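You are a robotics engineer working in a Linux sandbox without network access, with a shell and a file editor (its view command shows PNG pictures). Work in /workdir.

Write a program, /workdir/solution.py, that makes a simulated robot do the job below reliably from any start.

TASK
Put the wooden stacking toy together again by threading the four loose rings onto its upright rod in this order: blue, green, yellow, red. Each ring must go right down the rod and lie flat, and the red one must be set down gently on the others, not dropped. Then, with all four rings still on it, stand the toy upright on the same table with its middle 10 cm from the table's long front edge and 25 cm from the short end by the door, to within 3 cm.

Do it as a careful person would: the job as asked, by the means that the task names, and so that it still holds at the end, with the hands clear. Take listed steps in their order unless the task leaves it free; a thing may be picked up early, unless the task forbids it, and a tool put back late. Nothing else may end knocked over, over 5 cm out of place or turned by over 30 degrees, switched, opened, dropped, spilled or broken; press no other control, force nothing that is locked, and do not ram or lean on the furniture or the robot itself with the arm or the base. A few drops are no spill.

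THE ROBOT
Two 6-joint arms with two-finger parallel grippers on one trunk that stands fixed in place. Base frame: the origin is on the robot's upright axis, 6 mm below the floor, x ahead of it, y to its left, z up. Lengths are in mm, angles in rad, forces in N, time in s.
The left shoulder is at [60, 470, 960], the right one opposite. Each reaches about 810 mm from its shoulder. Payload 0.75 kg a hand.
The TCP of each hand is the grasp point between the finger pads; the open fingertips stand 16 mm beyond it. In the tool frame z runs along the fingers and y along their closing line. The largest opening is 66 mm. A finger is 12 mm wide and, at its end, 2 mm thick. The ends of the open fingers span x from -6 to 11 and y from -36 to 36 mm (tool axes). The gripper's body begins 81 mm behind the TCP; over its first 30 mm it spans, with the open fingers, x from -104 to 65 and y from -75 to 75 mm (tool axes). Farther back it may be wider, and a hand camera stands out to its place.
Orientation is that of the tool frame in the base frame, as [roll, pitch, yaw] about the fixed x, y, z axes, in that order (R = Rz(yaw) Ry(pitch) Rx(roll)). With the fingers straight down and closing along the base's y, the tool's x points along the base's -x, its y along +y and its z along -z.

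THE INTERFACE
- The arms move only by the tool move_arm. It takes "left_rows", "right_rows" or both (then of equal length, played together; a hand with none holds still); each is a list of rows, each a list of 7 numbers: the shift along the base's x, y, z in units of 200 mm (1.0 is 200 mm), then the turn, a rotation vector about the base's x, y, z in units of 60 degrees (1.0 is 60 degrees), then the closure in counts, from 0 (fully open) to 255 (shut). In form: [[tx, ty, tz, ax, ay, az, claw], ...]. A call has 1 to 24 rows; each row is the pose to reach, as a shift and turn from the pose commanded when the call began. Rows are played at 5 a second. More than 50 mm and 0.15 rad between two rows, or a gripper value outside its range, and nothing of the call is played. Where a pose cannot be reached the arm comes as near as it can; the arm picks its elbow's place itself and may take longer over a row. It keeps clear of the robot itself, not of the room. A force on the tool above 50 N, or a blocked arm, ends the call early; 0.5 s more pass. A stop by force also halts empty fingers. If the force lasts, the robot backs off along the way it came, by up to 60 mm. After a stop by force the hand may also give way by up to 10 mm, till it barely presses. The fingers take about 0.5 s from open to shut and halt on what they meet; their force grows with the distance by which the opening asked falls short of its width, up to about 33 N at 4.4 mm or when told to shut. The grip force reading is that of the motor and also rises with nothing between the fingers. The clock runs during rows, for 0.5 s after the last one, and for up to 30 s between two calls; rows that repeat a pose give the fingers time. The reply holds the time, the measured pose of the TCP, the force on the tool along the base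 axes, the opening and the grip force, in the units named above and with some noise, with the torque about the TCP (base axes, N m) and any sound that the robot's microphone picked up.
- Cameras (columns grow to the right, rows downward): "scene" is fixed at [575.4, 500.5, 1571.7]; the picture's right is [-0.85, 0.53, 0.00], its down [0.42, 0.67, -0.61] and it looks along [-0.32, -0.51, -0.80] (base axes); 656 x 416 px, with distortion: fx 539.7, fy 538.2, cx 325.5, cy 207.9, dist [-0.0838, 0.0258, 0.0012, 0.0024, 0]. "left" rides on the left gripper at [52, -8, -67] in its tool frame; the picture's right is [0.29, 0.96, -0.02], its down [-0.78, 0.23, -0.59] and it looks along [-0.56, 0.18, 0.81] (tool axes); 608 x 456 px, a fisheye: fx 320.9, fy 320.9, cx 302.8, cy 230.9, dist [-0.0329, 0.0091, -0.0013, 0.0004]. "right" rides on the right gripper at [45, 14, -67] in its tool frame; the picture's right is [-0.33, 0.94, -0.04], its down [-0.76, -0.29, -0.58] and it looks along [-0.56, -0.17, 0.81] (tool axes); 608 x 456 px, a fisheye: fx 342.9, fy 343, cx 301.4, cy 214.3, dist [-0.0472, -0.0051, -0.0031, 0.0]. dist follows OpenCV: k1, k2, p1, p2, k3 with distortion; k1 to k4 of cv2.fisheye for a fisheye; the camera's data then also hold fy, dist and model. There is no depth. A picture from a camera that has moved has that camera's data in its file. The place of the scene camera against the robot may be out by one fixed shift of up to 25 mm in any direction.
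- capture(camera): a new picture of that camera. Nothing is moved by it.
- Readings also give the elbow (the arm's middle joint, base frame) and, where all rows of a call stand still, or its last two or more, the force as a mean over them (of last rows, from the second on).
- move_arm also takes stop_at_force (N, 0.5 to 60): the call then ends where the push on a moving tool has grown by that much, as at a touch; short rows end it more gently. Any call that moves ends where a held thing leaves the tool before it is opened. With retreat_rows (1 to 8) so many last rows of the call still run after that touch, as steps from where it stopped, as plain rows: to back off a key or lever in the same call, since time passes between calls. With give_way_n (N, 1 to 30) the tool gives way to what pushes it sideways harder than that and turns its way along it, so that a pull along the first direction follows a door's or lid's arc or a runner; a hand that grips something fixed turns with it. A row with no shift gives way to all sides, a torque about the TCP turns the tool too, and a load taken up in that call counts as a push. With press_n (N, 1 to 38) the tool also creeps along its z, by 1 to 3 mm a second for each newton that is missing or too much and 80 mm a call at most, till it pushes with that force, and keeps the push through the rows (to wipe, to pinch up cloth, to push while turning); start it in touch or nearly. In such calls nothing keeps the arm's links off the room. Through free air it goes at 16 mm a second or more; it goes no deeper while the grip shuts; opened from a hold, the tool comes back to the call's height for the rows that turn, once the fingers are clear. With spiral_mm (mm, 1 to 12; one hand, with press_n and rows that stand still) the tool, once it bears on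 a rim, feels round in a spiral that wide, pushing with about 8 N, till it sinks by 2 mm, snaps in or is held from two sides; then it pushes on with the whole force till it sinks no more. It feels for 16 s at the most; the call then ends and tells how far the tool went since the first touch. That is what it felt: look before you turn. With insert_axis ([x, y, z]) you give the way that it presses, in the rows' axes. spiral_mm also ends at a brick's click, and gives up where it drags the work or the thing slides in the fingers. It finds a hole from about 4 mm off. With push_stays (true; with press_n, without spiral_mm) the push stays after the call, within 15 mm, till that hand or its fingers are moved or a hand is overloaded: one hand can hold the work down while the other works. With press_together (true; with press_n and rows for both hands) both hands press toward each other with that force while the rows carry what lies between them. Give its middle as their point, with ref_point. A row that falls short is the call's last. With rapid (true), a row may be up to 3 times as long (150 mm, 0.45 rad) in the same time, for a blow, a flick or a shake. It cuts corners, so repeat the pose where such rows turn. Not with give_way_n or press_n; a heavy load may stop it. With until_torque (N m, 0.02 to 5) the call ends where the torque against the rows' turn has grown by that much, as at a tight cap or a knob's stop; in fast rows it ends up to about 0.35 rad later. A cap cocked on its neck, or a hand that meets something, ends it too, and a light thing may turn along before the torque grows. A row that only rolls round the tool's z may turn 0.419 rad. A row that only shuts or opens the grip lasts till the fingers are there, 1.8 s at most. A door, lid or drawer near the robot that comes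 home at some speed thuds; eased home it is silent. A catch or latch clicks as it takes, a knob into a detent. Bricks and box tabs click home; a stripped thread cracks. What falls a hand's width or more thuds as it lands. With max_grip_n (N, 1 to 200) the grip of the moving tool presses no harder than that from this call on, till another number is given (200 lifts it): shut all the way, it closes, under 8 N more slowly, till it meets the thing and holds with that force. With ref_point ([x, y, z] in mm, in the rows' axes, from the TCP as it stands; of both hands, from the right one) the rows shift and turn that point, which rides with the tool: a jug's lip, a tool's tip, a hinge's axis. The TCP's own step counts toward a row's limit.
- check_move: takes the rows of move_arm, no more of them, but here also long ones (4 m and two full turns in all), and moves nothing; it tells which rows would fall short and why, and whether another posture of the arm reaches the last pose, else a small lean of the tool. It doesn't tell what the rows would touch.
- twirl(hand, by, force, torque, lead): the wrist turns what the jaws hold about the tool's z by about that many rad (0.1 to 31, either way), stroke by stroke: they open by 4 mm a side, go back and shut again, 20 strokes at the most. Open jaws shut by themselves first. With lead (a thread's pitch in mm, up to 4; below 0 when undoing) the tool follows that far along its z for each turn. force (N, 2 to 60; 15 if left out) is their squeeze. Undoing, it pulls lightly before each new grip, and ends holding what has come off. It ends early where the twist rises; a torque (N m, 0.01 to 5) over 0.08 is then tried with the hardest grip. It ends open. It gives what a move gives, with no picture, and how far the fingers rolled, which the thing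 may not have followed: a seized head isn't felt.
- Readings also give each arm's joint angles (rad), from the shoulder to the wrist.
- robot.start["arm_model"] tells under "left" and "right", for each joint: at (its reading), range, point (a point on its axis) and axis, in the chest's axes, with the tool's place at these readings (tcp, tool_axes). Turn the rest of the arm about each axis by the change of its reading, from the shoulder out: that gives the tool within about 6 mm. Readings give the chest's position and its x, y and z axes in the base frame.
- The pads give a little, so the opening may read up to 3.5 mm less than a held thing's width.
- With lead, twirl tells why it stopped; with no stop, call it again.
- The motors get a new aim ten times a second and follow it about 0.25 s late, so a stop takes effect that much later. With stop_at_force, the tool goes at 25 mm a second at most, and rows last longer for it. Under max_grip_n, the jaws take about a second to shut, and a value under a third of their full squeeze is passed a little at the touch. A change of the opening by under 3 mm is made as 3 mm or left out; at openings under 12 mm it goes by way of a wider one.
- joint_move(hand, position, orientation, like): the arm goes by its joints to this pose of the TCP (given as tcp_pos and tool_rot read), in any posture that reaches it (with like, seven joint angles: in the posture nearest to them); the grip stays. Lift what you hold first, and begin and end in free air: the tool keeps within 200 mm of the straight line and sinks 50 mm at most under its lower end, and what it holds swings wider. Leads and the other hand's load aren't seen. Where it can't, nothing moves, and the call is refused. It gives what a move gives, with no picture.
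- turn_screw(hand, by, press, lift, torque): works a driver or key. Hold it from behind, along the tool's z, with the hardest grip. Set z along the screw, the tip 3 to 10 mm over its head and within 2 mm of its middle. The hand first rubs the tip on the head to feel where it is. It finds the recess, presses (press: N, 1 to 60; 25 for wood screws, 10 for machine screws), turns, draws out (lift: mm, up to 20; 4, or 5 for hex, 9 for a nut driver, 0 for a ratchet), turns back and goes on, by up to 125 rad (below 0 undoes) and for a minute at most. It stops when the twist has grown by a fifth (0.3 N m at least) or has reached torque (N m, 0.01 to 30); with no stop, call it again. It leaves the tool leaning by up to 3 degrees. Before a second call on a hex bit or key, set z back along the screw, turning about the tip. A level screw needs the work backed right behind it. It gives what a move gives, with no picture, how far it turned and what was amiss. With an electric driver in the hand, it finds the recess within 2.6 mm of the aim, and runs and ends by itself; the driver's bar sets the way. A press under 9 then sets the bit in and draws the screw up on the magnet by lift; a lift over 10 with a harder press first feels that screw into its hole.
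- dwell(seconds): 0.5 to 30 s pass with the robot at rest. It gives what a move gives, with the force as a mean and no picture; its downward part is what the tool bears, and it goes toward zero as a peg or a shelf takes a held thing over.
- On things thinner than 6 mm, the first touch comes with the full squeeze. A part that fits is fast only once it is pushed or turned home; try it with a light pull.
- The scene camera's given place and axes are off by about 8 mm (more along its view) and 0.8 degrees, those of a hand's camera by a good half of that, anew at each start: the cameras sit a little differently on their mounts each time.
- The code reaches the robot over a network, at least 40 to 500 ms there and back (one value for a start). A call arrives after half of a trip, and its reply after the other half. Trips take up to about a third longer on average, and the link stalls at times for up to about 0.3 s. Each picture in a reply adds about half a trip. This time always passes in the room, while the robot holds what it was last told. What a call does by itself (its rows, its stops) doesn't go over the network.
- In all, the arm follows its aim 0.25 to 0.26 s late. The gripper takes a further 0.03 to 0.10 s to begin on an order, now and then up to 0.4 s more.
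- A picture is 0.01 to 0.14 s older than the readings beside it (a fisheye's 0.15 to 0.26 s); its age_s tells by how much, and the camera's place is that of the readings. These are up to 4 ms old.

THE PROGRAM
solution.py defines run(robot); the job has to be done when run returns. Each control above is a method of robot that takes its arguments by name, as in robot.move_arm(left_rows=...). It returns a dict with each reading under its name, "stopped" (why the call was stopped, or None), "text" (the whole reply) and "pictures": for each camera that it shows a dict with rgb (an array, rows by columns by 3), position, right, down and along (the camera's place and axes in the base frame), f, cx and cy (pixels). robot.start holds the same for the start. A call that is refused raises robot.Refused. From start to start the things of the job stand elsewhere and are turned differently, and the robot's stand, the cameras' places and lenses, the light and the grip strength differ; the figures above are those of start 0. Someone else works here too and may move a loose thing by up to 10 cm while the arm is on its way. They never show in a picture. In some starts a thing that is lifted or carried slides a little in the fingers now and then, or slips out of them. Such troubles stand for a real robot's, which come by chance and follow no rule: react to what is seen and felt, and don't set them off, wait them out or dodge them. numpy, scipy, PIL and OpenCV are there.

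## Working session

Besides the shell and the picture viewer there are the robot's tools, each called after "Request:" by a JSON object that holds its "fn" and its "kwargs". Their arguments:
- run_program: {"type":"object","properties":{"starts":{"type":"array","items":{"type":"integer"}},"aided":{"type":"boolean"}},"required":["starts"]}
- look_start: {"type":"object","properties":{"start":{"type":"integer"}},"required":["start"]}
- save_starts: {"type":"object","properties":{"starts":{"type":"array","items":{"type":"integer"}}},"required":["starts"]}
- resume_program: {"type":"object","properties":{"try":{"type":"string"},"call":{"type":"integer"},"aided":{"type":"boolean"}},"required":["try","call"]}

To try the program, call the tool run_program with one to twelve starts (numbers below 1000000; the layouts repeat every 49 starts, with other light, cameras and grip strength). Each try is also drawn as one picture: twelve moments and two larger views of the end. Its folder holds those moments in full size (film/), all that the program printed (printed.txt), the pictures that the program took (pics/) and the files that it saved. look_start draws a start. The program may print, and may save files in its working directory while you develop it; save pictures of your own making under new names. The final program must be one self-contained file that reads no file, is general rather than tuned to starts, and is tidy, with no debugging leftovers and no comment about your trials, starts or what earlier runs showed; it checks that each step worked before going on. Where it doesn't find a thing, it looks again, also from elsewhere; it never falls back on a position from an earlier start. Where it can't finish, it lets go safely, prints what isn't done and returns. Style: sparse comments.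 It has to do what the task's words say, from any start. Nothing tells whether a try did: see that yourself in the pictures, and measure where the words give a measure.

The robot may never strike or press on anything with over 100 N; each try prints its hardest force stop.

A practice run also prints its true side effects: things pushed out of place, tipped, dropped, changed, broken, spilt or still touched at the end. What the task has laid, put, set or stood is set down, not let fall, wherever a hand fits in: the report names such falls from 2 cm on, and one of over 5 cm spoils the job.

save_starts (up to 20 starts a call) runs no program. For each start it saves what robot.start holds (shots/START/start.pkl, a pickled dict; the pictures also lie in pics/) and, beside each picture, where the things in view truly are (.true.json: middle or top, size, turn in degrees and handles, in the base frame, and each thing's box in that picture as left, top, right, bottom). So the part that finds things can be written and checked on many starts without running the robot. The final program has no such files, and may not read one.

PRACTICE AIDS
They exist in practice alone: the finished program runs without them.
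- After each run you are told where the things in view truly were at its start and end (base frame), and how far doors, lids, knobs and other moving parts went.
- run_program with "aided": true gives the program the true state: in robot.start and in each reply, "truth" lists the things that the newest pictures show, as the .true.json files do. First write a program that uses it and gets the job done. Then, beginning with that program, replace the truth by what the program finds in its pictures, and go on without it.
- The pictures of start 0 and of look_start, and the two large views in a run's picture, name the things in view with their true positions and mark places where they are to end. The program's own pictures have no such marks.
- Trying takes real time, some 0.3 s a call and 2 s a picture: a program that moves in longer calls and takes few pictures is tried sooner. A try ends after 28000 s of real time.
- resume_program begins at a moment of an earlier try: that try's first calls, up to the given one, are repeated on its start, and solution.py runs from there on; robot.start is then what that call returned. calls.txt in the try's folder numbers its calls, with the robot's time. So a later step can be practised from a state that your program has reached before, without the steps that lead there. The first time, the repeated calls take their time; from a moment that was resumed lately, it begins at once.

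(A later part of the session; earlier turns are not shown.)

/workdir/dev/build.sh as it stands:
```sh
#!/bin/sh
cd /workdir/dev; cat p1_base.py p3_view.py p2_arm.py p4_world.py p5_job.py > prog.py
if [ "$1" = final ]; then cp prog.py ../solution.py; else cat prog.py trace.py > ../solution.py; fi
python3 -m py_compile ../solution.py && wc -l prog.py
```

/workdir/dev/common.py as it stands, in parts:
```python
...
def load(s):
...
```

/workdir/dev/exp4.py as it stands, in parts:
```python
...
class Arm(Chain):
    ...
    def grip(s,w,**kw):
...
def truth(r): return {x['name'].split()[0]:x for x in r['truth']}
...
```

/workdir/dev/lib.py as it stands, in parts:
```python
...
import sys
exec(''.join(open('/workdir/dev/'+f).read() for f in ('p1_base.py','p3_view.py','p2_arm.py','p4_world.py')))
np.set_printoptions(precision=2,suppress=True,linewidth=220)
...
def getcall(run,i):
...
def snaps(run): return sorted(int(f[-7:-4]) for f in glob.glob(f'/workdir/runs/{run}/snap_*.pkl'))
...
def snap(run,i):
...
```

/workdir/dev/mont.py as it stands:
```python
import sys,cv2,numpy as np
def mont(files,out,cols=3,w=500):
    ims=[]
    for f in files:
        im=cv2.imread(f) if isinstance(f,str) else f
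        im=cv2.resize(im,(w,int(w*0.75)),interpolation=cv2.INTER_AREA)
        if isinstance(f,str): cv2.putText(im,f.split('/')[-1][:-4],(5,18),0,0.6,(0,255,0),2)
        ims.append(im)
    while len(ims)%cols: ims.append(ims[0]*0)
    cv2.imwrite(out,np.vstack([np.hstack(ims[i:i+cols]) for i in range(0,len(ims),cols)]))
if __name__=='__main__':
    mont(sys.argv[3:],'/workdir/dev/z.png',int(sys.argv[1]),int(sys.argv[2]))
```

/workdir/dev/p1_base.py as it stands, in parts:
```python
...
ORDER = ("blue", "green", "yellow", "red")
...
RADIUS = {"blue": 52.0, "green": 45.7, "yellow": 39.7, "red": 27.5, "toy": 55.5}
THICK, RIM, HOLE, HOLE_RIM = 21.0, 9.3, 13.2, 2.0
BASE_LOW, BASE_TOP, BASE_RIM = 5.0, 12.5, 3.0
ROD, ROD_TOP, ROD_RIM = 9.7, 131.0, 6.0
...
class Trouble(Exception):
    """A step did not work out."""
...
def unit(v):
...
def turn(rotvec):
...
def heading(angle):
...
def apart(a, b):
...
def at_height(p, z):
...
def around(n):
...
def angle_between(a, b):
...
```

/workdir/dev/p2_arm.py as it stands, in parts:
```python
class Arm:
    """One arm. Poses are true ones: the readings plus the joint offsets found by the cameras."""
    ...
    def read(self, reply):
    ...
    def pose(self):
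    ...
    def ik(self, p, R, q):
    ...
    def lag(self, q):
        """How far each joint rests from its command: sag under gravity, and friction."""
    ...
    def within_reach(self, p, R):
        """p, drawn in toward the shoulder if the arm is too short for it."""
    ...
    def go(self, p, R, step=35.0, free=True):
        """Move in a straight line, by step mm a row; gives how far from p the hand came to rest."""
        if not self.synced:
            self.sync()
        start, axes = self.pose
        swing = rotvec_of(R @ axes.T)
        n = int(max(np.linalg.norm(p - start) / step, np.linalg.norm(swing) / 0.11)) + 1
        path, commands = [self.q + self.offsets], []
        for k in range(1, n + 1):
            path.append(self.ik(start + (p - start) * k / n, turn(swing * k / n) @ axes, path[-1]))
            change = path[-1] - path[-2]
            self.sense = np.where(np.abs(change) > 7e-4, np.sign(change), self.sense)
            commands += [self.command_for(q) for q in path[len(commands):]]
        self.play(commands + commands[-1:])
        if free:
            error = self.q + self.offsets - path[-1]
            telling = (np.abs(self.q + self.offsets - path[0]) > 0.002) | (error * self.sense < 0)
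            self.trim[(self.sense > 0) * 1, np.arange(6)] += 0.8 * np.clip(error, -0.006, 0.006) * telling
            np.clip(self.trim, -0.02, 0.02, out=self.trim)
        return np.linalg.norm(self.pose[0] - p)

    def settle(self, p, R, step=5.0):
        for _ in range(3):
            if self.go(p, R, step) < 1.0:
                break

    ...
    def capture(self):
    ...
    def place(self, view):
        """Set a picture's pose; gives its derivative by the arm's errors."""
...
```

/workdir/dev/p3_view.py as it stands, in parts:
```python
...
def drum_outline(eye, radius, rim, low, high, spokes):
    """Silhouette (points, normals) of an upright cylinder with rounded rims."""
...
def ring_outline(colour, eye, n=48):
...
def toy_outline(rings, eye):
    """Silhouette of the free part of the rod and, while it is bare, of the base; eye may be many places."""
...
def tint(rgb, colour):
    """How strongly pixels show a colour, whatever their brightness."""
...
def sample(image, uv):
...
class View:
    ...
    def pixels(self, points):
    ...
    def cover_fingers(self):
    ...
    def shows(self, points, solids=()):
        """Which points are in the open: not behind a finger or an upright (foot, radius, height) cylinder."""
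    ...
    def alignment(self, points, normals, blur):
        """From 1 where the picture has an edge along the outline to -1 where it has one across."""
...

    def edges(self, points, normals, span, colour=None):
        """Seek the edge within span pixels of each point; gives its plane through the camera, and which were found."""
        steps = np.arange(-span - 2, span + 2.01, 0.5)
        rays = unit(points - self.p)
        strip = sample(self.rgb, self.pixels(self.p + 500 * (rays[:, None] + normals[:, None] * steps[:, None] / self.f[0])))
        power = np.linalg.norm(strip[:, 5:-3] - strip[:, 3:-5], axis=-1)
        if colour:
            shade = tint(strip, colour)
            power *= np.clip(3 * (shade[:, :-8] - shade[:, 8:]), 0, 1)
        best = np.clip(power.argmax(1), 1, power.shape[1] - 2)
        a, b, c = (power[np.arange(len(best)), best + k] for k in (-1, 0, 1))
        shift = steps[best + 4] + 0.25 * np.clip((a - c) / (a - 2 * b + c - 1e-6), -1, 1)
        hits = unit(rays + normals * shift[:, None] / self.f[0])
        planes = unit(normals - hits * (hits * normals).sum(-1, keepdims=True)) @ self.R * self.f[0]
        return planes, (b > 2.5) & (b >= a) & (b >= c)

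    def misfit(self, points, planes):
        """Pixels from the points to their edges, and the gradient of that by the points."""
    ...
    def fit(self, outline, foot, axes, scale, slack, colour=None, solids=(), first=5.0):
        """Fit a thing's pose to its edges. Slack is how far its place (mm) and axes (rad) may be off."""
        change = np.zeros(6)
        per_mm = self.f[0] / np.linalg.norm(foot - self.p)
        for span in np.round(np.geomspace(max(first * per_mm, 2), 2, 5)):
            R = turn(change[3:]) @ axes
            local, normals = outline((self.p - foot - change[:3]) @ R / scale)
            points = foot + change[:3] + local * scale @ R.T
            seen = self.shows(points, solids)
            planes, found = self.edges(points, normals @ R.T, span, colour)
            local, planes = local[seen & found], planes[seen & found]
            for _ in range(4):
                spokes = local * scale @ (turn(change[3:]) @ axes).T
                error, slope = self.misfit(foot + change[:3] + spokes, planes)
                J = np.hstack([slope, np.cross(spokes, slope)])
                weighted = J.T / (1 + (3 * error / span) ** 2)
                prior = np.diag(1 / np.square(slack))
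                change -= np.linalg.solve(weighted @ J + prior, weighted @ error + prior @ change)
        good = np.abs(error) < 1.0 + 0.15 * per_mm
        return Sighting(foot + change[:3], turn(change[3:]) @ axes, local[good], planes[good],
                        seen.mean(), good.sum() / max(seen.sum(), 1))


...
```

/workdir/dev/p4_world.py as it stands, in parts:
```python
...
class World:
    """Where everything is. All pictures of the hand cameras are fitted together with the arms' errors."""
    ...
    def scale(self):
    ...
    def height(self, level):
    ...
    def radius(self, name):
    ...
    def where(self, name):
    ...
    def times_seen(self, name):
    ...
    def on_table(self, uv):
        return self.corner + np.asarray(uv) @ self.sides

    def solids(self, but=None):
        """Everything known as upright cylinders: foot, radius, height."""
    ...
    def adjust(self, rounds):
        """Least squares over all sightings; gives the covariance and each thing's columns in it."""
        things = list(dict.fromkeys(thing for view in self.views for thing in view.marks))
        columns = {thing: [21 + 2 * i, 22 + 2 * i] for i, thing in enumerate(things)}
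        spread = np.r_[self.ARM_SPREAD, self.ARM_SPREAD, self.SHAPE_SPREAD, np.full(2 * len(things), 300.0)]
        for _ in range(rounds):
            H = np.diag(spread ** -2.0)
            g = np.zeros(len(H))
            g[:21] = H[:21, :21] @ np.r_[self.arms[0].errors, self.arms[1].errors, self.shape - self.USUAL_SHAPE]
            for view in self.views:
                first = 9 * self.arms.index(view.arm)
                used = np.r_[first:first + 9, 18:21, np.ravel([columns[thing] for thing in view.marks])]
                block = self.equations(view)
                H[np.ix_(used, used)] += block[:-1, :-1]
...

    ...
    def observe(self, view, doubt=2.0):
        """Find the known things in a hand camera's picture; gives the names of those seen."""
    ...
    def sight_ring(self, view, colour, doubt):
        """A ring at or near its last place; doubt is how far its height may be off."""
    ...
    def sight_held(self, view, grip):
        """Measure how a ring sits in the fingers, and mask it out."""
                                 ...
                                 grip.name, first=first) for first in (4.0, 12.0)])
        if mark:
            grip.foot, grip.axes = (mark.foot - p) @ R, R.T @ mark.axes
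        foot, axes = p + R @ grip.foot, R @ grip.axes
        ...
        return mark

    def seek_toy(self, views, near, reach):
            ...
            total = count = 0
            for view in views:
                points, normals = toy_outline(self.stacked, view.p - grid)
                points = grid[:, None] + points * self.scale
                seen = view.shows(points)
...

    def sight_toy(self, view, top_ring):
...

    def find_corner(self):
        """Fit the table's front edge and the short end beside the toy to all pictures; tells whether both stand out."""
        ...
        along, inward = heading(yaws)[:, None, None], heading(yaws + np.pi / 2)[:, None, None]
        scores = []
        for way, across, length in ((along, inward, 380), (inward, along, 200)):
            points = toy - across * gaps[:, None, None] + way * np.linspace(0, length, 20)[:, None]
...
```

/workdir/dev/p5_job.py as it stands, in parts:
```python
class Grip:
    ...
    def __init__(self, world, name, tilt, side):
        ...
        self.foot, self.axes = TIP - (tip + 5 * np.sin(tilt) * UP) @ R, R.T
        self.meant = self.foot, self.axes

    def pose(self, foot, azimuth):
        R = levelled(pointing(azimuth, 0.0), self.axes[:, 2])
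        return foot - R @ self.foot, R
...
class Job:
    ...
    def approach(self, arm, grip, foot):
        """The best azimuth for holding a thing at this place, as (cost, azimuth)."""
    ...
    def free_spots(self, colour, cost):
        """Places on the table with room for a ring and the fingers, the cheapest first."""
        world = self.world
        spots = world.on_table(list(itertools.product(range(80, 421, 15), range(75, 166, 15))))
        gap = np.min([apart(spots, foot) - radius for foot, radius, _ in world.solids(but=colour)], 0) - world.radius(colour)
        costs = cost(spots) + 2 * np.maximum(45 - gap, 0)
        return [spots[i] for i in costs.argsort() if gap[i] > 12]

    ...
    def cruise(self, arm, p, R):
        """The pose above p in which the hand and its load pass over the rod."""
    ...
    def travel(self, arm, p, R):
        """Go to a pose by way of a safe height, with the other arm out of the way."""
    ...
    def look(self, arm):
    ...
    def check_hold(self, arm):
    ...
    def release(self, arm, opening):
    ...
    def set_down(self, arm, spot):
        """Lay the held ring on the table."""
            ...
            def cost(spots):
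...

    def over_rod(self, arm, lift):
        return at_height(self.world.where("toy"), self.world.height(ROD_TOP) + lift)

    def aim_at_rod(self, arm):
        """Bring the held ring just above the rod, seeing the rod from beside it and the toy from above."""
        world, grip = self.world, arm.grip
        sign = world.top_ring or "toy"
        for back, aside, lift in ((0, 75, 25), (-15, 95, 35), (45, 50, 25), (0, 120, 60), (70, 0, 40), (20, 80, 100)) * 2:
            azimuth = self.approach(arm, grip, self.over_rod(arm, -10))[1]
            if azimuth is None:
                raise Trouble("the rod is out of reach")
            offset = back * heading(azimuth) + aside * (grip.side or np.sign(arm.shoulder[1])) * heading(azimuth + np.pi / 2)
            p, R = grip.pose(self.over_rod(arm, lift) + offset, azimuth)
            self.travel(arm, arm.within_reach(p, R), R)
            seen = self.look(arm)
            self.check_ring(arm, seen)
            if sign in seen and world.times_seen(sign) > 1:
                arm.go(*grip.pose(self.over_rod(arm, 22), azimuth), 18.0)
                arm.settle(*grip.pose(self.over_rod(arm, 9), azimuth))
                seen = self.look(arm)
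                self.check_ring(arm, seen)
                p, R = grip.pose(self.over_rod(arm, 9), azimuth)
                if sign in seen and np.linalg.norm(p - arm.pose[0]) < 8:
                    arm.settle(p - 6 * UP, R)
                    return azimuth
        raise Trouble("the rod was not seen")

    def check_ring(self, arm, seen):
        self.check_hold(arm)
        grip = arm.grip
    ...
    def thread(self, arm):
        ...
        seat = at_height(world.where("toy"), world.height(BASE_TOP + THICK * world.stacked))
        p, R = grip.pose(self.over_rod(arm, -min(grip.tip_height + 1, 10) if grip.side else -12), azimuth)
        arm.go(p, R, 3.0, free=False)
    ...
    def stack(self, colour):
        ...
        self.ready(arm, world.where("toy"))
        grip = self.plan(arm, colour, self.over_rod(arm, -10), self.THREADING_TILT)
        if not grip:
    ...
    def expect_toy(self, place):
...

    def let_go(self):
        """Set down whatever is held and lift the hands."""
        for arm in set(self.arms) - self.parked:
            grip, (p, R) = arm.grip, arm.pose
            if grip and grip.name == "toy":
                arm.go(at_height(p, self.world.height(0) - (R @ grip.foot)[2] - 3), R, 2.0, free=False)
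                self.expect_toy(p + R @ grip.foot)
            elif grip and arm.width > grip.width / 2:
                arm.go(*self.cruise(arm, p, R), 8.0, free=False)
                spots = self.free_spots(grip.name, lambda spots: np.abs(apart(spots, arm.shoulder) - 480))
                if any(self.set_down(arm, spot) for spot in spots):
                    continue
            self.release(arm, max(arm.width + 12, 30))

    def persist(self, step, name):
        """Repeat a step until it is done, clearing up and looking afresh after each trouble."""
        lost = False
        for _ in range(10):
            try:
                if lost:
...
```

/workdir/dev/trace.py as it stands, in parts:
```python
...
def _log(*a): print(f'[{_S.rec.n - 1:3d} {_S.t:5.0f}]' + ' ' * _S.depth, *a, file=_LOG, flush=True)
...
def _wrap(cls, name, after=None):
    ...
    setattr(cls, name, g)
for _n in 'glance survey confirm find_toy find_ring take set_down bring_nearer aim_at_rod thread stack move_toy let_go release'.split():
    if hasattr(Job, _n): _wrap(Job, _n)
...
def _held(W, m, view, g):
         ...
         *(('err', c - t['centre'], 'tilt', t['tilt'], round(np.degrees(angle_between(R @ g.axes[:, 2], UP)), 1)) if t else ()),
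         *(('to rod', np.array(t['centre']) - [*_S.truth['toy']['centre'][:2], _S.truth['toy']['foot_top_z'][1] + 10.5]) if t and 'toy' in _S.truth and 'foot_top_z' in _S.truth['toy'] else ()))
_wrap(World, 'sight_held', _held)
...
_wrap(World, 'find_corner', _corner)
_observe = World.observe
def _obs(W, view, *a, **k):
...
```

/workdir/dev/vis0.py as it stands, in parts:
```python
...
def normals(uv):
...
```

View /workdir/dev/z.png

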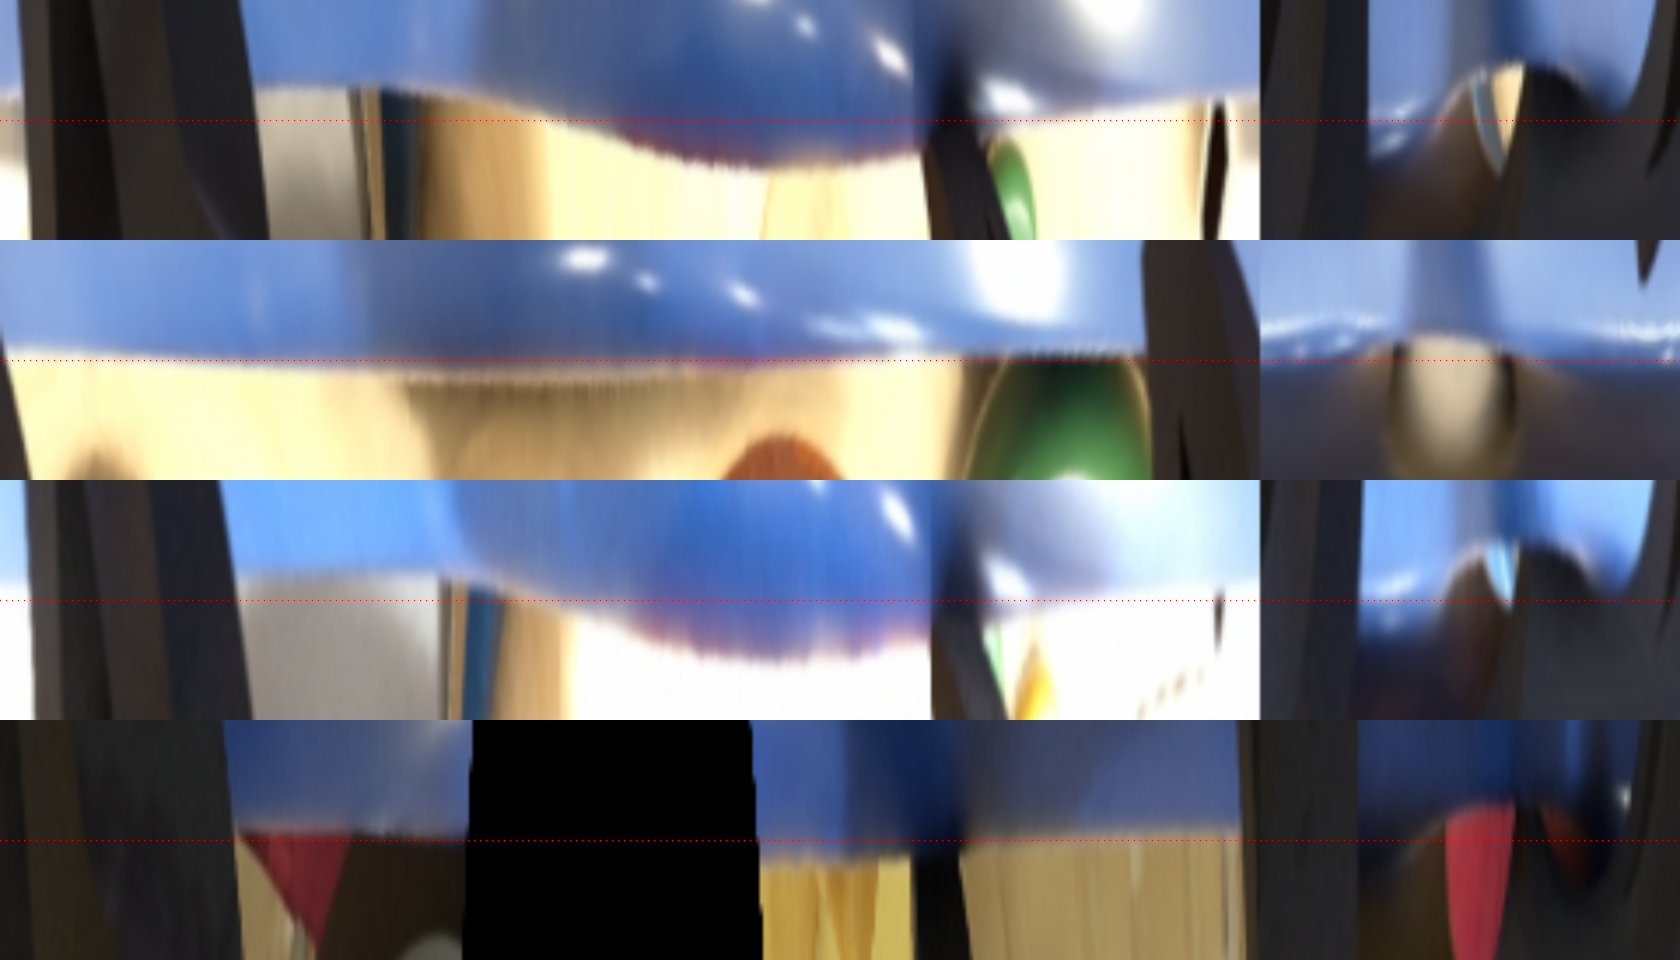

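```bash
cd /workdir/dev && python3 - <<'E'
s=open('p3_view.py').read()
a=s.index('    def edges('); b=s.index('        best = np.clip(power.argmax')
s=s[:a]+'''    def edges(self, points, normals, span, colour=None):
        """Seek the edge within span pixels of each point; gives its plane through the camera, and which were found."""
        steps = np.arange(-span, span + 0.01, 0.5)
        rays = unit(points - self.p)

        def strip(offset):
            bent = rays[:, None] + normals[:, None] * (steps + offset)[..., None] / self.f[0]
            return sample(self.rgb, self.pixels(self.p + 500 * bent))

        power = np.linalg.norm(strip(0.5) - strip(-0.5), axis=-1)
        if colour:
            gloss = 1.5 + 2 * self.f[0] / np.linalg.norm(points - self.p, axis=1, keepdims=True)
            power *= np.clip(4 * (tint(strip(-gloss), colour) - tint(strip(2), colour)), 0, 1)
'''+s[b:]
s=s.replace("steps[best + 4]","steps[best]")
s=s.replace("np.round(np.geomspace(max(first * per_mm, 2), 2, 5))","np.round(1.5 + per_mm * np.geomspace(first, 0.6, 5))")
s=s.replace("good = np.abs(error) < 1.0 + 0.15 * per_mm","good = np.abs(error) < 0.9 + 0.35 * per_mm")
open('p3_view.py','w').write(s)
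E
cat > t8.py <<'E'
import lib
from lib import *
from scipy.optimize import least_squares
K0=[*[RADIUS[c] for c in ORDER],THICK,RIM,HOLE,HOLE_RIM,RADIUS['toy'],BASE_TOP,BASE_LOW,BASE_RIM,ROD,ROD_TOP,ROD_RIM]
def setk(k):
    for c,x in zip(ORDER,k): lib.RADIUS[c]=x
    lib.THICK,lib.RIM,lib.HOLE,lib.HOLE_RIM,lib.RADIUS['toy'],lib.BASE_TOP,lib.BASE_LOW,lib.BASE_RIM,lib.ROD,lib.ROD_TOP,lib.ROD_RIM=k[4:]
for run in sys.argv[1:]:
    setk(K0); V=[]; obs=[]; inst={}
    for i in snaps(run)[7:]+snaps(run)[:7]:
        W,v=snap(run,i); A=v.arm; v.cover_fingers(); err=A.errors.copy() if len(V)==5 else locals().get('err')
        if 'toy' in v.truth: zt,top=v.truth['toy']['foot_top_z']; s=(v.truth['toy']['size'][2]/131.3+v.truth['toy']['size'][0]/112)/2
        if A.grip and A.grip.name!='toy': W.sight_held(v,A.grip)
        if A.grip and A.grip.name=='toy': continue
        for c in list(ORDER[W.stacked:])+['toy']:
            if c in W.things and c in v.truth:
                m=W.sight_toy(v,None) if c=='toy' else W.sight_ring(v,c,4)
                if m and m.clear and np.linalg.norm(m.foot-v.p)<330:
                    key=(c,*v.truth[c]['centre'][:2]); inst.setdefault(key,len(inst))
                    ol=(lambda e,k=W.stacked:toy_outline(k,e)) if c=='toy' else (lambda e,c=c:ring_outline(c,e))
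                    L,N=ol((v.p-m.foot)@m.axes/W.scale); P=m.foot+L*W.scale@m.axes.T; pl,fd=v.edges(P,N@m.axes.T,round(1.5+1.5*v.f[0]/np.linalg.norm(m.foot-v.p)),None if c=='toy' else c)
                    ok=fd&v.shows(P,W.solids(but=c)); obs.append((v,key,ol,pl,ok))
        V.append(v)
    def res(x):
        A.errors[:]=x[:9]; A.camera_at=at0+x[9:12]; setk(x[13:28]); out=[]
        for v in V: v.arm.place(v)
        for v,key,ol,pl,ok in obs:
            if v.arm is not A: continue
            foot=np.r_[np.array(key[1:])+x[28+2*inst[key]:30+2*inst[key]],zt+x[12]]
            out.append(v.misfit(foot+ol((v.p-foot)/s)[0]*s,pl)[0][ok])
        return np.concatenate(out+[x[28:]*2,x[:9]*30,x[9:13]*2,(x[13:28]-K0)*0.3])
    A=V[0].arm; at0=A.camera_at.copy(); x=np.r_[err,0,0,0,0,K0,np.zeros(2*len(inst))]; sc=[.01]*9+[1]*(len(x)-9)
    x=least_squares(res,x,x_scale=sc,max_nfev=6).x
    r=least_squares(res,x,x_scale=sc,loss='soft_l1',f_scale=0.7,max_nfev=12); x=r.x
    print(run,len(obs),'mad',np.median(np.abs(r.fun)),'mount',x[9:12],'z',x[12],'\n R',x[13:17],'THICK RIM HOLE HRIM',x[17:21],'base R TOP LOW RIM',x[21:25],'rod',x[25:28])
E
python3 t8.py 009_start0 009_start9 009_start8
```

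```text
009_start0 25 mad 0.43340920830066665 mount [ 0.83 -0.44 -0.31] z -0.6743971986864018 
 R [51.77 45.01 39.7  27.51] THICK RIM HOLE HRIM [20.86  8.26 13.22  2.53] base R TOP LOW RIM [55.53 13.39 10.7   2.57] rod [  9.34 134.82  11.16]
009_start9 11 mad 0.3132824279648361 mount [0.23 0.28 0.07] z 0.13711471661896746 
 R [51.6  45.65 39.7  27.69] THICK RIM HOLE HRIM [20.78  7.   13.07  2.02] base R TOP LOW RIM [54.91 14.72  7.69  2.45] rod [  9.14 133.57   7.26]
009_start8 4 mad 0.41571026393964416 mount [ 0.07  0.07 -0.08] z -0.056662778407211394 
 R [51.95 44.4  39.7  27.5 ] THICK RIM HOLE HRIM [22.53  8.79 12.86  3.31] base R TOP LOW RIM [54.59 12.13  4.72  2.08] rod [  9.28 129.99   6.62]
```

```bash
cd /workdir/dev && sed -i 's/^RADIUS = .*/RADIUS = {"blue": 51.7, "green": 45.3, "yellow": 39.5, "red": 27.5, "toy": 55.2}/; s/^THICK, RIM, HOLE, HOLE_RIM = .*/THICK, RIM, HOLE, HOLE_RIM = 21.0, 8.2, 13.1, 2.5/; s/^ROD, ROD_TOP, ROD_RIM = .*/ROD, ROD_TOP, ROD_RIM = 9.4, 131.3, 5.0/; s/^BASE_LOW, BASE_TOP, BASE_RIM = .*/BASE_LOW, BASE_TOP, BASE_RIM = 7.0, 12.5, 2.5/' p1_base.py && cat > t9.py <<'E'
from lib import *
np.set_printoptions(precision=1)
def moves(run,side):
    F=sorted(glob.glob(f'/workdir/runs/{run}/call_*.pkl'))
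    class Rb: start=getcall(run,0)
    A=Arm(Rb,side); cmd=None; out=[]
    for i,f in enumerate(F[1:],1):
        if os.path.getsize(f)>1e5: continue
        n,kw,d=pickle.load(open(f,'rb')); q0=A.q; A.read(d)
        if n=='joint_move' and kw['hand']==side: cmd=np.array(kw['position']),Rotation.from_euler('xyz',kw['orientation']).as_matrix()
        elif side+'_rows' in kw:
            r=np.array(kw[side+'_rows'][-1]); c0=A.ik(*cmd,q0); cmd=cmd[0]+200*r[:3],turn(r[3:6]*np.pi/3)@cmd[1]
            out.append((i,q0,A.q,c0,A.ik(*cmd,A.q),A.lag(A.q),len(kw[side+'_rows']),r[6]))
    return A,out
if __name__=='__main__':
    A,M=moves(sys.argv[1],sys.argv[2])
    for i,q0,q,c0,c,sag,n,claw in M[5:int(sys.argv[3])]:
        f=lambda x:' '.join(f'{v*1000:6.1f}' for v in x)
        print(f'{i:3d} {n:2d} dq',f(q-q0),'| dc',f(c-c0),'| q-c-sag',f(q-c-sag))
E
python3 t9.py 009_start0 left 45; python3 t9.py 009_start8 left 32
```

```text
 14  9 dq   -0.1  438.0 -579.9  -99.6  374.2 -678.4 | dc    7.7  459.2 -598.0 -106.5  376.6 -677.4 | q-c-sag   -3.4  -16.3    9.7    2.5   -4.5    2.4
 16 12 dq   86.0 -424.1  758.2   38.2 -425.7 1133.8 | dc   86.5 -448.7  776.9   41.1 -435.7 1145.6 | q-c-sag   -3.9   16.8   -8.7   -0.3    5.1   -9.5
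 18 10 dq  130.7  105.1 -153.5  -79.6   85.6  961.5 | dc  128.8  133.0 -172.7  -79.0   95.8  958.2 | q-c-sag   -1.9  -13.3   10.3   -1.2   -5.0   -6.1
 20 10 dq  -75.3  423.9 -353.0   67.1 -229.4 -937.0 | dc  -82.9  423.5 -355.9   75.0 -234.3 -957.2 | q-c-sag    5.7  -20.7   13.2   -8.8   -0.8   14.1
 21  5 dq   -4.8  174.2   91.9    4.4 -252.9   -8.0 | dc   -0.5  165.7  125.0   -0.3 -265.6    2.4 | q-c-sag    1.4  -13.3  -19.0   -4.1   11.9    3.7
 22  3 dq   -0.8   -0.9    5.0    7.6   -8.4   -6.7 | dc    0.0   -0.0    0.0    0.0   -0.0   -0.0 | q-c-sag    0.6  -14.2  -14.1    3.5    3.5   -3.0
 23  4 dq    3.9   13.1   10.8   -5.4  -27.8    7.4 | dc    8.0   15.4    9.1   -7.4  -29.2   14.9 | q-c-sag   -3.4  -16.4  -12.3    5.4    4.9  -10.5
 25  4 dq   -5.9   18.3  -18.2   -8.2   -4.1  -13.3 | dc   -9.0   20.5  -42.0   -1.7    0.7  -21.0 | q-c-sag   -0.4  -18.9   11.4   -1.0    0.1   -2.8
 26  3 dq    4.1    3.1    6.3    6.6    6.7   15.0 | dc    5.5    1.7   25.1    8.7    9.8   14.3 | q-c-sag   -1.7  -17.5   -7.2   -3.1   -3.0   -2.1
 27  3 dq    0.6   -4.1  -11.6   -5.0   -0.9   -2.8 | dc   -3.4  -43.4  -24.3   -4.8   -5.9   -9.5 | q-c-sag    2.3   21.6    5.3   -3.3    2.0    4.6
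 29  7 dq   -1.4   27.5   14.2    4.1  -34.6   -9.8 | dc   -1.9   69.1   22.8    2.0  -29.0   -3.4 | q-c-sag    2.8  -20.0   -3.0   -1.3   -3.6   -1.8
 30  7 dq   -1.0   47.8   -0.3    0.7  -37.7    4.9 | dc   -0.8   45.8  -13.5   -2.6  -41.3   10.5 | q-c-sag    2.6  -18.2   10.4    1.9    0.1   -7.3
 31  3 dq   -0.2   -5.7   -2.8   -7.3    3.4   14.5 | dc    0.0  -42.4    0.0    0.0    0.0   -0.0 | q-c-sag    2.4   18.5    7.6   -5.4    3.4    7.2
 32  3 dq   -0.3    0.1   -2.5   -0.2    0.5   -0.1 | dc   -0.0    0.0   -0.0   -0.0    0.0    0.0 | q-c-sag    2.1   18.6    5.0   -5.6    3.9    7.0
 33  7 dq   -0.5  -85.6   -4.0    8.1   84.5  -14.6 | dc    0.0  -88.4   -9.9    4.8   98.8   -8.0 | q-c-sag    1.6   21.9   10.4   -2.3  -10.4    0.4
 34  8 dq   -1.5 -174.9 -120.1    7.1  305.4   -4.8 | dc   -1.0 -178.3 -114.3    4.9  291.4   -6.7 | q-c-sag    1.1   26.3    3.7   -0.1    3.6    2.4
 35 10 dq -256.3 -381.0  521.6   51.8 -145.8 -239.1 | dc -256.7 -367.0  539.1   51.3 -152.1 -235.6 | q-c-sag    1.5   19.9  -13.4    0.5    9.9   -1.1
 37  7 dq  229.2    6.7    9.2  -52.5    0.6  259.2 | dc  235.2   37.9  -14.0  -58.9   14.0  269.4 | q-c-sag   -4.5  -11.4    9.9    6.7   -3.4  -11.3
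 38  5 dq    3.2   24.5   16.3   -6.3  -47.7   13.1 | dc    2.0   22.3   35.3   -5.8  -55.1    6.3 | q-c-sag   -3.3   -9.5   -9.0    6.2    3.9   -4.5
 39  3 dq   -1.1   -1.3    1.9   -6.7    5.0    1.7 | dc   -5.7  -31.6    0.5   -4.8   10.7   -0.3 | q-c-sag    1.3   20.8   -7.5    4.3   -1.8   -2.5
 40  3 dq   -0.4   -2.5   -3.0    1.6   -3.7   -1.8 | dc    0.0   -0.8  -17.7    4.7   -8.0   -4.2 | q-c-sag    0.9   19.1    7.3    1.2    2.5   -0.1
 42  3 dq   -0.1  -24.7  -15.0   -1.1   36.7    1.2 | dc   -0.8  -21.8  -21.8    1.3   47.6   -0.2 | q-c-sag    1.6   16.4   13.9   -1.3   -8.4    1.2
 43  7 dq -296.8  -51.6    7.2   71.2   52.3 -340.4 | dc -301.0  -53.5   17.2   74.8   40.1 -346.1 | q-c-sag    5.8   19.1    3.8   -4.6    3.8    7.0
 45  3 dq    0.1   -1.7    0.3   -0.5   -0.8   -0.6 | dc    0.1   -0.1   -3.4   -0.9    4.8   -0.3 | q-c-sag    5.8   17.5    7.5   -4.2   -1.8    6.8
 46  3 dq   -1.5   -2.2    1.0    0.9   -0.6   -2.0 | dc    0.0   -0.0   -0.0    0.0    0.0   -0.0 | q-c-sag    4.3   15.3    8.5   -3.3   -2.4    4.8
 47  8 dq   -2.7  -60.6  -94.1   -8.8  152.3   12.5 | dc   -0.7  -59.7  -95.1  -12.3  155.1   17.5 | q-c-sag    2.3   14.9    9.1    0.2   -5.2   -0.3
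 48  8 dq -316.9 -422.6  -34.9  -41.5  659.5  221.4 | dc -319.2 -408.9  -32.7  -40.9  658.9  222.8 | q-c-sag    4.6    9.2    7.0   -0.6   -3.6   -1.8
 50  8 dq  353.6  309.2  194.6   -3.1 -602.1   95.1 | dc  366.8  327.3  210.2   -6.5 -614.9   96.9 | q-c-sag   -8.6  -14.3   -8.4    2.8    8.7   -3.5
 52 10 dq  134.2  160.6 -195.6  -83.4   90.5  986.6 | dc  133.0  157.0 -213.7  -84.5  102.8  997.9 | q-c-sag   -7.5  -13.9    9.7    3.5   -3.3  -14.8
 54 13 dq -399.4  123.9   87.5  223.6 -351.2 -1644.3 | dc -407.1  121.4   91.0  228.3 -360.7 -1660.9 | q-c-sag    0.3  -13.1    6.6   -0.5    5.6    1.8
 55  5 dq    8.7  233.7  108.5   61.1 -333.6  -83.7 | dc   12.2  230.6  125.8   65.8 -333.4  -83.8 | q-c-sag   -3.2  -11.6   -9.1   -5.3    5.5    1.9
 56  3 dq    0.6   -0.8    4.8    1.1   -9.3    1.0 | dc    0.0   -0.0    0.0    0.0   -0.0   -0.0 | q-c-sag   -2.6  -12.3   -4.3   -4.3   -3.8    3.0
 57  4 dq   -2.4   21.9    3.4   11.9  -24.5   -9.9 | dc   -8.7   25.1    4.6   14.9  -30.6  -12.7 | q-c-sag    3.7  -15.6   -5.4   -7.4    2.4    5.8
 59  6 dq   -4.7   34.5    1.1   23.7  -37.6  -29.1 | dc   -1.2   36.5    1.6   17.9  -34.5  -20.0 | q-c-sag    0.2  -17.9   -5.6   -1.6   -0.7   -3.2
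 60  8 dq    0.2   61.7    1.4   35.7  -50.3  -35.8 | dc    2.4   61.1    1.6   28.8  -56.0  -31.2 | q-c-sag   -2.0  -17.7   -5.4    5.3    5.0   -7.8
 61  3 dq    0.9    0.3    0.5    1.0   -0.7   -2.1 | dc   -0.0   -0.0    0.0    0.0   -0.0   -0.0 | q-c-sag   -1.1  -17.4   -4.8    6.3    4.3   -9.9
 62  8 dq   -0.1 -120.5  -11.2  -69.3  124.4   74.0 | dc   -0.0 -158.7  -22.8  -66.5  129.7   75.8 | q-c-sag   -1.1   21.7    6.1    3.6   -1.1  -11.7
 63  7 dq   -0.8 -244.8 -119.6  -72.4  362.6   97.0 | dc   -1.9 -241.3 -120.3  -70.7  358.7   90.0 | q-c-sag   -0.0   19.9    5.1    2.1    2.8   -4.7
 64 11 dq  569.1  -42.8   52.1 -161.8  -34.5  698.7 | dc  574.2   -9.0   46.1 -162.5  -29.8  706.7 | q-c-sag   -5.2  -13.1   11.1    2.3   -2.2  -12.7
 66  7 dq -235.9    4.0   -4.6   75.8    8.3 -274.3 | dc -241.4    6.1   -5.7   80.9    8.4 -288.0 | q-c-sag    0.4  -15.2   12.2   -2.6   -2.2    1.0
 15  9 dq  -88.9  442.3 -487.2  -87.8  278.8 -763.1 | dc  -83.3  460.5 -501.9  -93.3  280.3 -761.4 | q-c-sag    2.2  -12.7    7.1   -0.1   -6.5    7.0
 17 12 dq  250.3 -268.5  559.4  -80.8 -368.1 1255.0 | dc  258.7 -291.2  572.6  -83.3 -374.4 1271.5 | q-c-sag   -6.2   15.8   -5.8    2.0   -0.6   -9.5
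 19 10 dq  140.4  154.5 -201.3  -78.1   94.7  971.3 | dc  137.9  183.5 -217.3  -80.4  100.7  968.1 | q-c-sag   -3.7  -16.2   10.1    4.0   -6.3   -6.4
 21 16 dq -354.8 -200.0  211.7  171.8  -31.6 -1926.4 | dc -366.8 -226.2  229.3  180.7  -32.1 -1940.1 | q-c-sag    8.3   13.8   -7.5   -4.2   -6.0    7.4
 23 22 dq  388.3  376.9 -597.7 -174.6  308.7 2536.8 | dc  399.7  398.9 -609.8 -178.9  304.1 2552.2 | q-c-sag   -3.1  -15.9    4.4   -0.7   -0.9   -8.1
 25 16 dq -170.3  228.7  122.6   72.8 -564.8 -1621.8 | dc -175.4  227.0  121.7   76.6 -572.3 -1636.3 | q-c-sag    1.9  -17.5    5.8   -4.1    5.5    6.4
 26  5 dq    6.2  195.1   76.2  -11.3 -277.8   19.2 | dc   10.6  192.3   92.0  -12.1 -276.6   24.7 | q-c-sag   -2.4  -15.9   -9.0   -3.1    4.2    0.9
 27  3 dq    0.9    0.6   -0.9    6.0    0.0   -2.0 | dc    0.0    0.0   -0.0    0.0   -0.0   -0.0 | q-c-sag   -1.5  -15.3   -9.9    2.8    4.3   -1.1
 28  4 dq   -4.0   15.1   15.3    4.2  -36.4  -14.3 | dc   -6.3   20.6    3.3    3.7  -24.6  -13.1 | q-c-sag    0.8  -20.8    2.3    3.4   -7.6   -2.3
 29  3 dq   -0.2    7.1  -10.4   -2.0   10.6    2.0 | dc    5.6    3.5  -14.3   -3.5    6.2    9.6 | q-c-sag   -5.0  -17.3    6.1    4.9   -3.1   -9.9
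 30  3 dq    5.1   -7.8   -2.2   -7.8    7.8   11.0 | dc    1.9  -43.9   -0.3   -1.9    1.0    4.8 | q-c-sag   -1.8   18.7    4.2   -1.0    3.7   -3.7
 32  4 dq    0.1   17.8   -3.3    1.2   -8.9   14.4 | dc   -0.5   56.8  -10.7    5.7   -1.9    4.1 | q-c-sag   -1.2  -20.4   11.7   -5.5   -3.2    6.7
 33  3 dq   -0.2    2.9  -10.2   -0.5    0.4    0.1 | dc   -3.6    1.9   -4.8    1.6   -2.5   -6.3 | q-c-sag    2.2  -19.6    6.2   -7.7   -0.4   13.1
 34  3 dq   -0.4   -0.1    1.0    7.4    0.2  -11.5 | dc   -0.7   -0.4   13.2    2.1    1.8   -4.9 | q-c-sag    2.5  -19.2   -5.9   -2.4   -2.0    6.5
 36  6 dq   -1.6   28.2    3.2   -2.5  -24.4    1.9 | dc    0.5   28.8    1.3   -9.4  -24.9   12.3 | q-c-sag    0.4  -19.9   -3.8    4.5   -1.5   -3.9
 37  7 dq   -0.1   51.3   -6.1   -4.8  -37.1    4.1 | dc    1.6   49.2  -15.3   -6.2  -46.8    6.4 | q-c-sag   -1.2  -18.1    5.6    5.9    8.2   -6.3
 38  3 dq    0.0   -3.7   -0.3   -6.1   -0.7    4.3 | dc    3.1  -40.1   11.1   -0.0   -0.0    0.0 | q-c-sag   -4.3   18.3   -5.7   -0.2    7.5   -1.9
 39  3 dq   -0.4   -0.3    0.4    3.5   -2.4   -3.3 | dc   -0.0   -0.0   -0.0   -0.0    0.0    0.0 | q-c-sag   -4.7   18.1   -5.4    3.3    5.1   -5.2
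 40  8 dq    4.3  -99.1    7.4    8.8   86.7  -10.0 | dc    1.6 -100.8  -10.4   12.1   98.5  -15.6 | q-c-sag   -2.0   20.3   12.0    0.0   -6.7    0.4
 41  7 dq    2.5 -206.7  -84.7    4.3  294.7  -10.0 | dc    0.4 -208.3  -85.8    7.9  294.9  -10.9 | q-c-sag    0.1   23.2   12.0   -3.6   -6.9    1.4
 42  9 dq -278.4 -325.0  446.7   71.5 -120.1 -256.1 | dc -281.1 -315.8  467.3   63.6 -131.4 -254.9 | q-c-sag    2.8   20.6   -8.1    4.5    4.3    0.1
 44  3 dq   -0.3   -1.4    0.1    0.1    1.3   -0.4 | dc   -0.0    0.5   -0.4    2.6   -0.2   -0.2 | q-c-sag    2.6   18.7   -7.6    2.1    5.8   -0.0
 45  3 dq   -1.9   -0.9   -0.5   -1.5   -3.8    0.4 | dc   -0.0   -0.0   -0.0    0.0    0.0   -0.0 | q-c-sag    0.7   17.8   -8.0    0.5    1.9    0.4
 46  8 dq   -1.1  -84.5  -80.8   -5.0  161.9   11.0 | dc   -1.7  -77.8  -99.6   -6.5  167.1   12.2 | q-c-sag    1.4   11.7   10.2    1.9   -3.3   -0.9
 47  9 dq -462.3 -454.7 -123.3  -43.7  792.2  168.0 | dc -468.8 -445.7 -121.3  -42.5  793.2  159.9 | q-c-sag    7.9   11.0    7.9    0.5   -3.3    7.2
 49  8 dq  511.8  159.1  371.9  -20.2 -634.4  192.7 | dc  527.7  178.3  390.1  -22.0 -641.8  206.9 | q-c-sag   -8.0  -10.6  -10.0    2.3    3.6   -7.0
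 51 10 dq  184.3  243.1 -259.9  -81.1   85.4 1008.7 | dc  180.5  241.2 -276.3  -79.8   87.8 1008.7 | q-c-sag   -4.3  -13.4    6.4    0.6    1.6   -6.9
```

```bash
cd /workdir/dev && cat > ed.py <<'E'
def sub(f,*pairs):
    s=open('/workdir/dev/'+f).read()
    for a,b in zip(pairs[::2],pairs[1::2]):
        assert s.count(a)==1,(s.count(a),a)
        s=s.replace(a,b)
    open('/workdir/dev/'+f,'w').write(s)
def method(f,name,new,indent='    '):
    import re
    s=open('/workdir/dev/'+f).read()
    m=re.search(r'^'+indent+'def '+name+r'\(.*?(?=^'+indent+r'def |^'+indent+r'@|^'+indent+r'# |^\S|\Z)',s,re.S|re.M); assert m,name
    tail=m.group(0)[len(m.group(0).rstrip('\n')):]
    s=s[:m.start()]+(new.strip('\n')+tail if new else '')+s[m.end():]
    open('/workdir/dev/'+f,'w').write(s)
E
python3 - <<'E'
from ed import *
sub('p2_arm.py','0.8 * np.clip(error','0.35 * np.clip(error','if self.go(p, R, step) < 1.0:','if self.go(p, R, step) < 1.4:')
sub('p4_world.py','''        return self.corner + np.asarray(uv) @ self.sides
''','''        return at_height(self.corner, self.height(0)) + np.asarray(uv) @ self.sides
''','''            for view in self.views:
                seen = view.shows(points, self.solids())
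''','''            for view in views:
                seen = view.shows(points)
''','''        scores = []
        for way''','''        views, scores = sorted(self.views, key=lambda view: apart(view.p, toy) - 2 * view.p[2])[:12], []
        for way''','''    def find_corner(self):''','''    def toy_gone(self, view):
        """Whether what shows of the toy's rim past a held ring speaks against its known place."""
        foot = self.where("toy")
        if self.stacked:
            foot = at_height(foot, self.height(BASE_TOP))
            points, normals = drum_outline(view.p - foot, RADIUS[ORDER[0]], RIM, 0, THICK, around(120))
            points = foot + points * self.scale
            depths = [tint(sample(view.rgb, view.pixels(points - depth * normals)), ORDER[0]) for depth in (-2, 1, 4, 7)]
            score = np.max(depths, 0) > 0.08
        else:
            points, normals = drum_outline(view.p - foot, RADIUS["toy"], BASE_RIM, BASE_LOW, BASE_TOP, around(120))
            points = foot + points * self.scale
            score = view.alignment(points, normals, 1.5)
        seen = view.shows(points)
        self.dbg2 = seen.sum(), score[seen].sum() / max(seen.sum(), 1)
        return seen.sum() > 8 and score[seen].mean() < 0.3

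    def find_corner(self):''')
method('p5_job.py','aim_at_rod','''
    def aim_at_rod(self, arm):
        """Bring the held ring just above the rod, seeing the rod from beside it and the toy from above."""
        world, grip = self.world, arm.grip
        sign = world.top_ring or "toy"
        for back, aside, lift in ((0, 75, 25), (-25, 95, 35), (40, 60, 25), (0, 120, 60), (-60, 110, 70), (20, 80, 100)) * 2:
            azimuth = self.approach(arm, grip, self.over_rod(-10))[1]
            if azimuth is None:
                raise Trouble("the rod is out of reach")
            offset = back * heading(azimuth) + aside * (grip.side or np.sign(arm.shoulder[1])) * heading(azimuth + np.pi / 2)
            p, R = grip.pose(self.over_rod(lift) + offset, azimuth)
            self.travel(arm, arm.within_reach(p, R), R)
            seen = self.look(arm)
            self.check_ring(arm)
            if sign in seen and world.times_seen(sign) > 1:
                arm.go(*grip.pose(self.over_rod(22), azimuth), 18.0)
                arm.go(*grip.pose(self.over_rod(9), azimuth), 5.0)
                view = arm.capture()
                seen = world.observe(view)
                self.check_ring(arm)
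                p, R = grip.pose(self.over_rod(3), azimuth)
                if grip.name in seen and not world.toy_gone(view) and apart(p, arm.pose[0]) < 8:
                    arm.settle(p, R)
                    return azimuth
        raise Trouble("the rod was not seen")
''')
method('p5_job.py','check_ring','''
    def check_ring(self, arm):
        self.check_hold(arm)
        grip = arm.grip
        if grip.unseen > 2 or angle_between(grip.axes[:, 2], grip.meant[1][:, 2]) > 0.35:
            raise Trouble(f"the {grip.name} ring hangs askew")
''')
sub('p4_world.py','''        if mark:
            grip.foot,''','''        grip.unseen = 0 if mark else grip.unseen + 1
        if mark:
            grip.foot,''')
sub('p5_job.py','def over_rod(self, arm, lift):','def over_rod(self, lift):','self.over_rod(arm, -min(','self.over_rod(-min(','self.over_rod(arm, -10), self.THR','self.over_rod(-10), self.THR',
'''        self.meant = self.foot, self.axes
''','''        self.meant = self.foot, self.axes
        self.taken_from = world.where(name)
        self.unseen = 0
''','range(80, 421, 15), range(75, 166, 15)','range(70, 421, 15), range(70, 191, 15)',
'''        costs = cost(spots) + 2 * np.maximum(45 - gap, 0)
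''','''        gap = np.minimum(gap, self.BACK - 25 - (spots - world.corner) @ world.sides[1] - world.radius(colour))
        costs = cost(spots) + 2 * np.maximum(45 - gap, 0)
''')
method('p5_job.py','let_go','''
    def let_go(self):
        """Set down whatever is held and lift the hands."""
        for arm in set(self.arms) - self.parked:
            grip, (p, R) = arm.grip, arm.pose
            if grip and grip.name == "toy":
                arm.go(at_height(p, self.world.height(0) - (R @ grip.foot)[2] - 3), R, 2.0, free=False)
                self.expect_toy(p + R @ grip.foot)
            elif grip and arm.width > grip.width / 2:
                arm.go(*self.cruise(arm, p, R), 8.0, free=False)
                spots = [at_height(grip.taken_from, self.world.height(0))]
                spots += self.free_spots(grip.name, lambda spots: np.abs(apart(spots, arm.shoulder) - 480))
                if not any(self.set_down(arm, spot) for spot in spots):
                    grip.foot, grip.axes = grip.meant
                    self.set_down(arm, spots[0])
                continue
            self.release(arm, max(arm.width + 12, 30))
''')
sub('trace.py',"_observe = World.observe","_wrap(World, 'toy_gone', lambda W, r, v: _log('toy_gone', r, getattr(W, 'dbg2', '')))\n_observe = World.observe")
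E
python3 show.py 009_start0:36,41,44,68 009_start8:35,43,58,18 009_start9:38; sed -i 's/for _ in range(10):\n            try/X/' p5_job.py; python3 - <<'E'
from ed import *
sub('p5_job.py','''        for _ in range(10):
            try:''','''        for _ in range(5):
            try:''')
E
./build.sh
```

```text
0:36 {'toy', 'blue'} ['b0.61/0.92', 'b0.64/0.46', 'g0.09/1.00', 'g0.09/1.00', 'y0.39/0.84', 'y0.39/0.84', 't0.76/0.84', 't0.76/0.84']
0:41 {'yellow', 'blue'} ['b0.61/0.92', 'b0.67/0.23', 'g0.36/0.78', 'g0.36/0.78', 'y1.00/0.72', 'y1.00/0.72', 't0.18/1.00', 't0.18/1.00']
0:44 {'toy', 'blue'} ['b0.62/0.95', 'b0.66/0.17', 'y0.16/1.00', 'y0.16/1.00', 't0.85/0.87', 't0.85/0.87']
0:68 {'blue'} ['b0.67/0.91', 'b0.62/0.23', 'y0.67/0.67', 'y0.67/0.67', 'r0.11/1.00', 'r0.11/1.00', 't0.08/1.00', 't0.08/1.00']
8:35 {'blue'} ['b0.89/0.86', 'b0.89/0.86', 'g0.73/0.66', 'g0.73/0.66', 'y0.59/0.08', 'y0.70/0.31', 'r1.00/0.67', 'r1.00/0.69']
1211 prog.pyTraceback (most recent call last):
  File "/workdir/dev/show.py", line 12, in <module>
    W,v=snap(run,int(i)); fits.clear(); seen=W.observe(v); v.marks={}; im=draw(W,v)
                                             ~~~~~~~~~^^^
  File "<string>", line 636, in observe
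  File "<string>", line 673, in sight_held
AttributeError: 'Grip' object has no attribute 'unseen'
```

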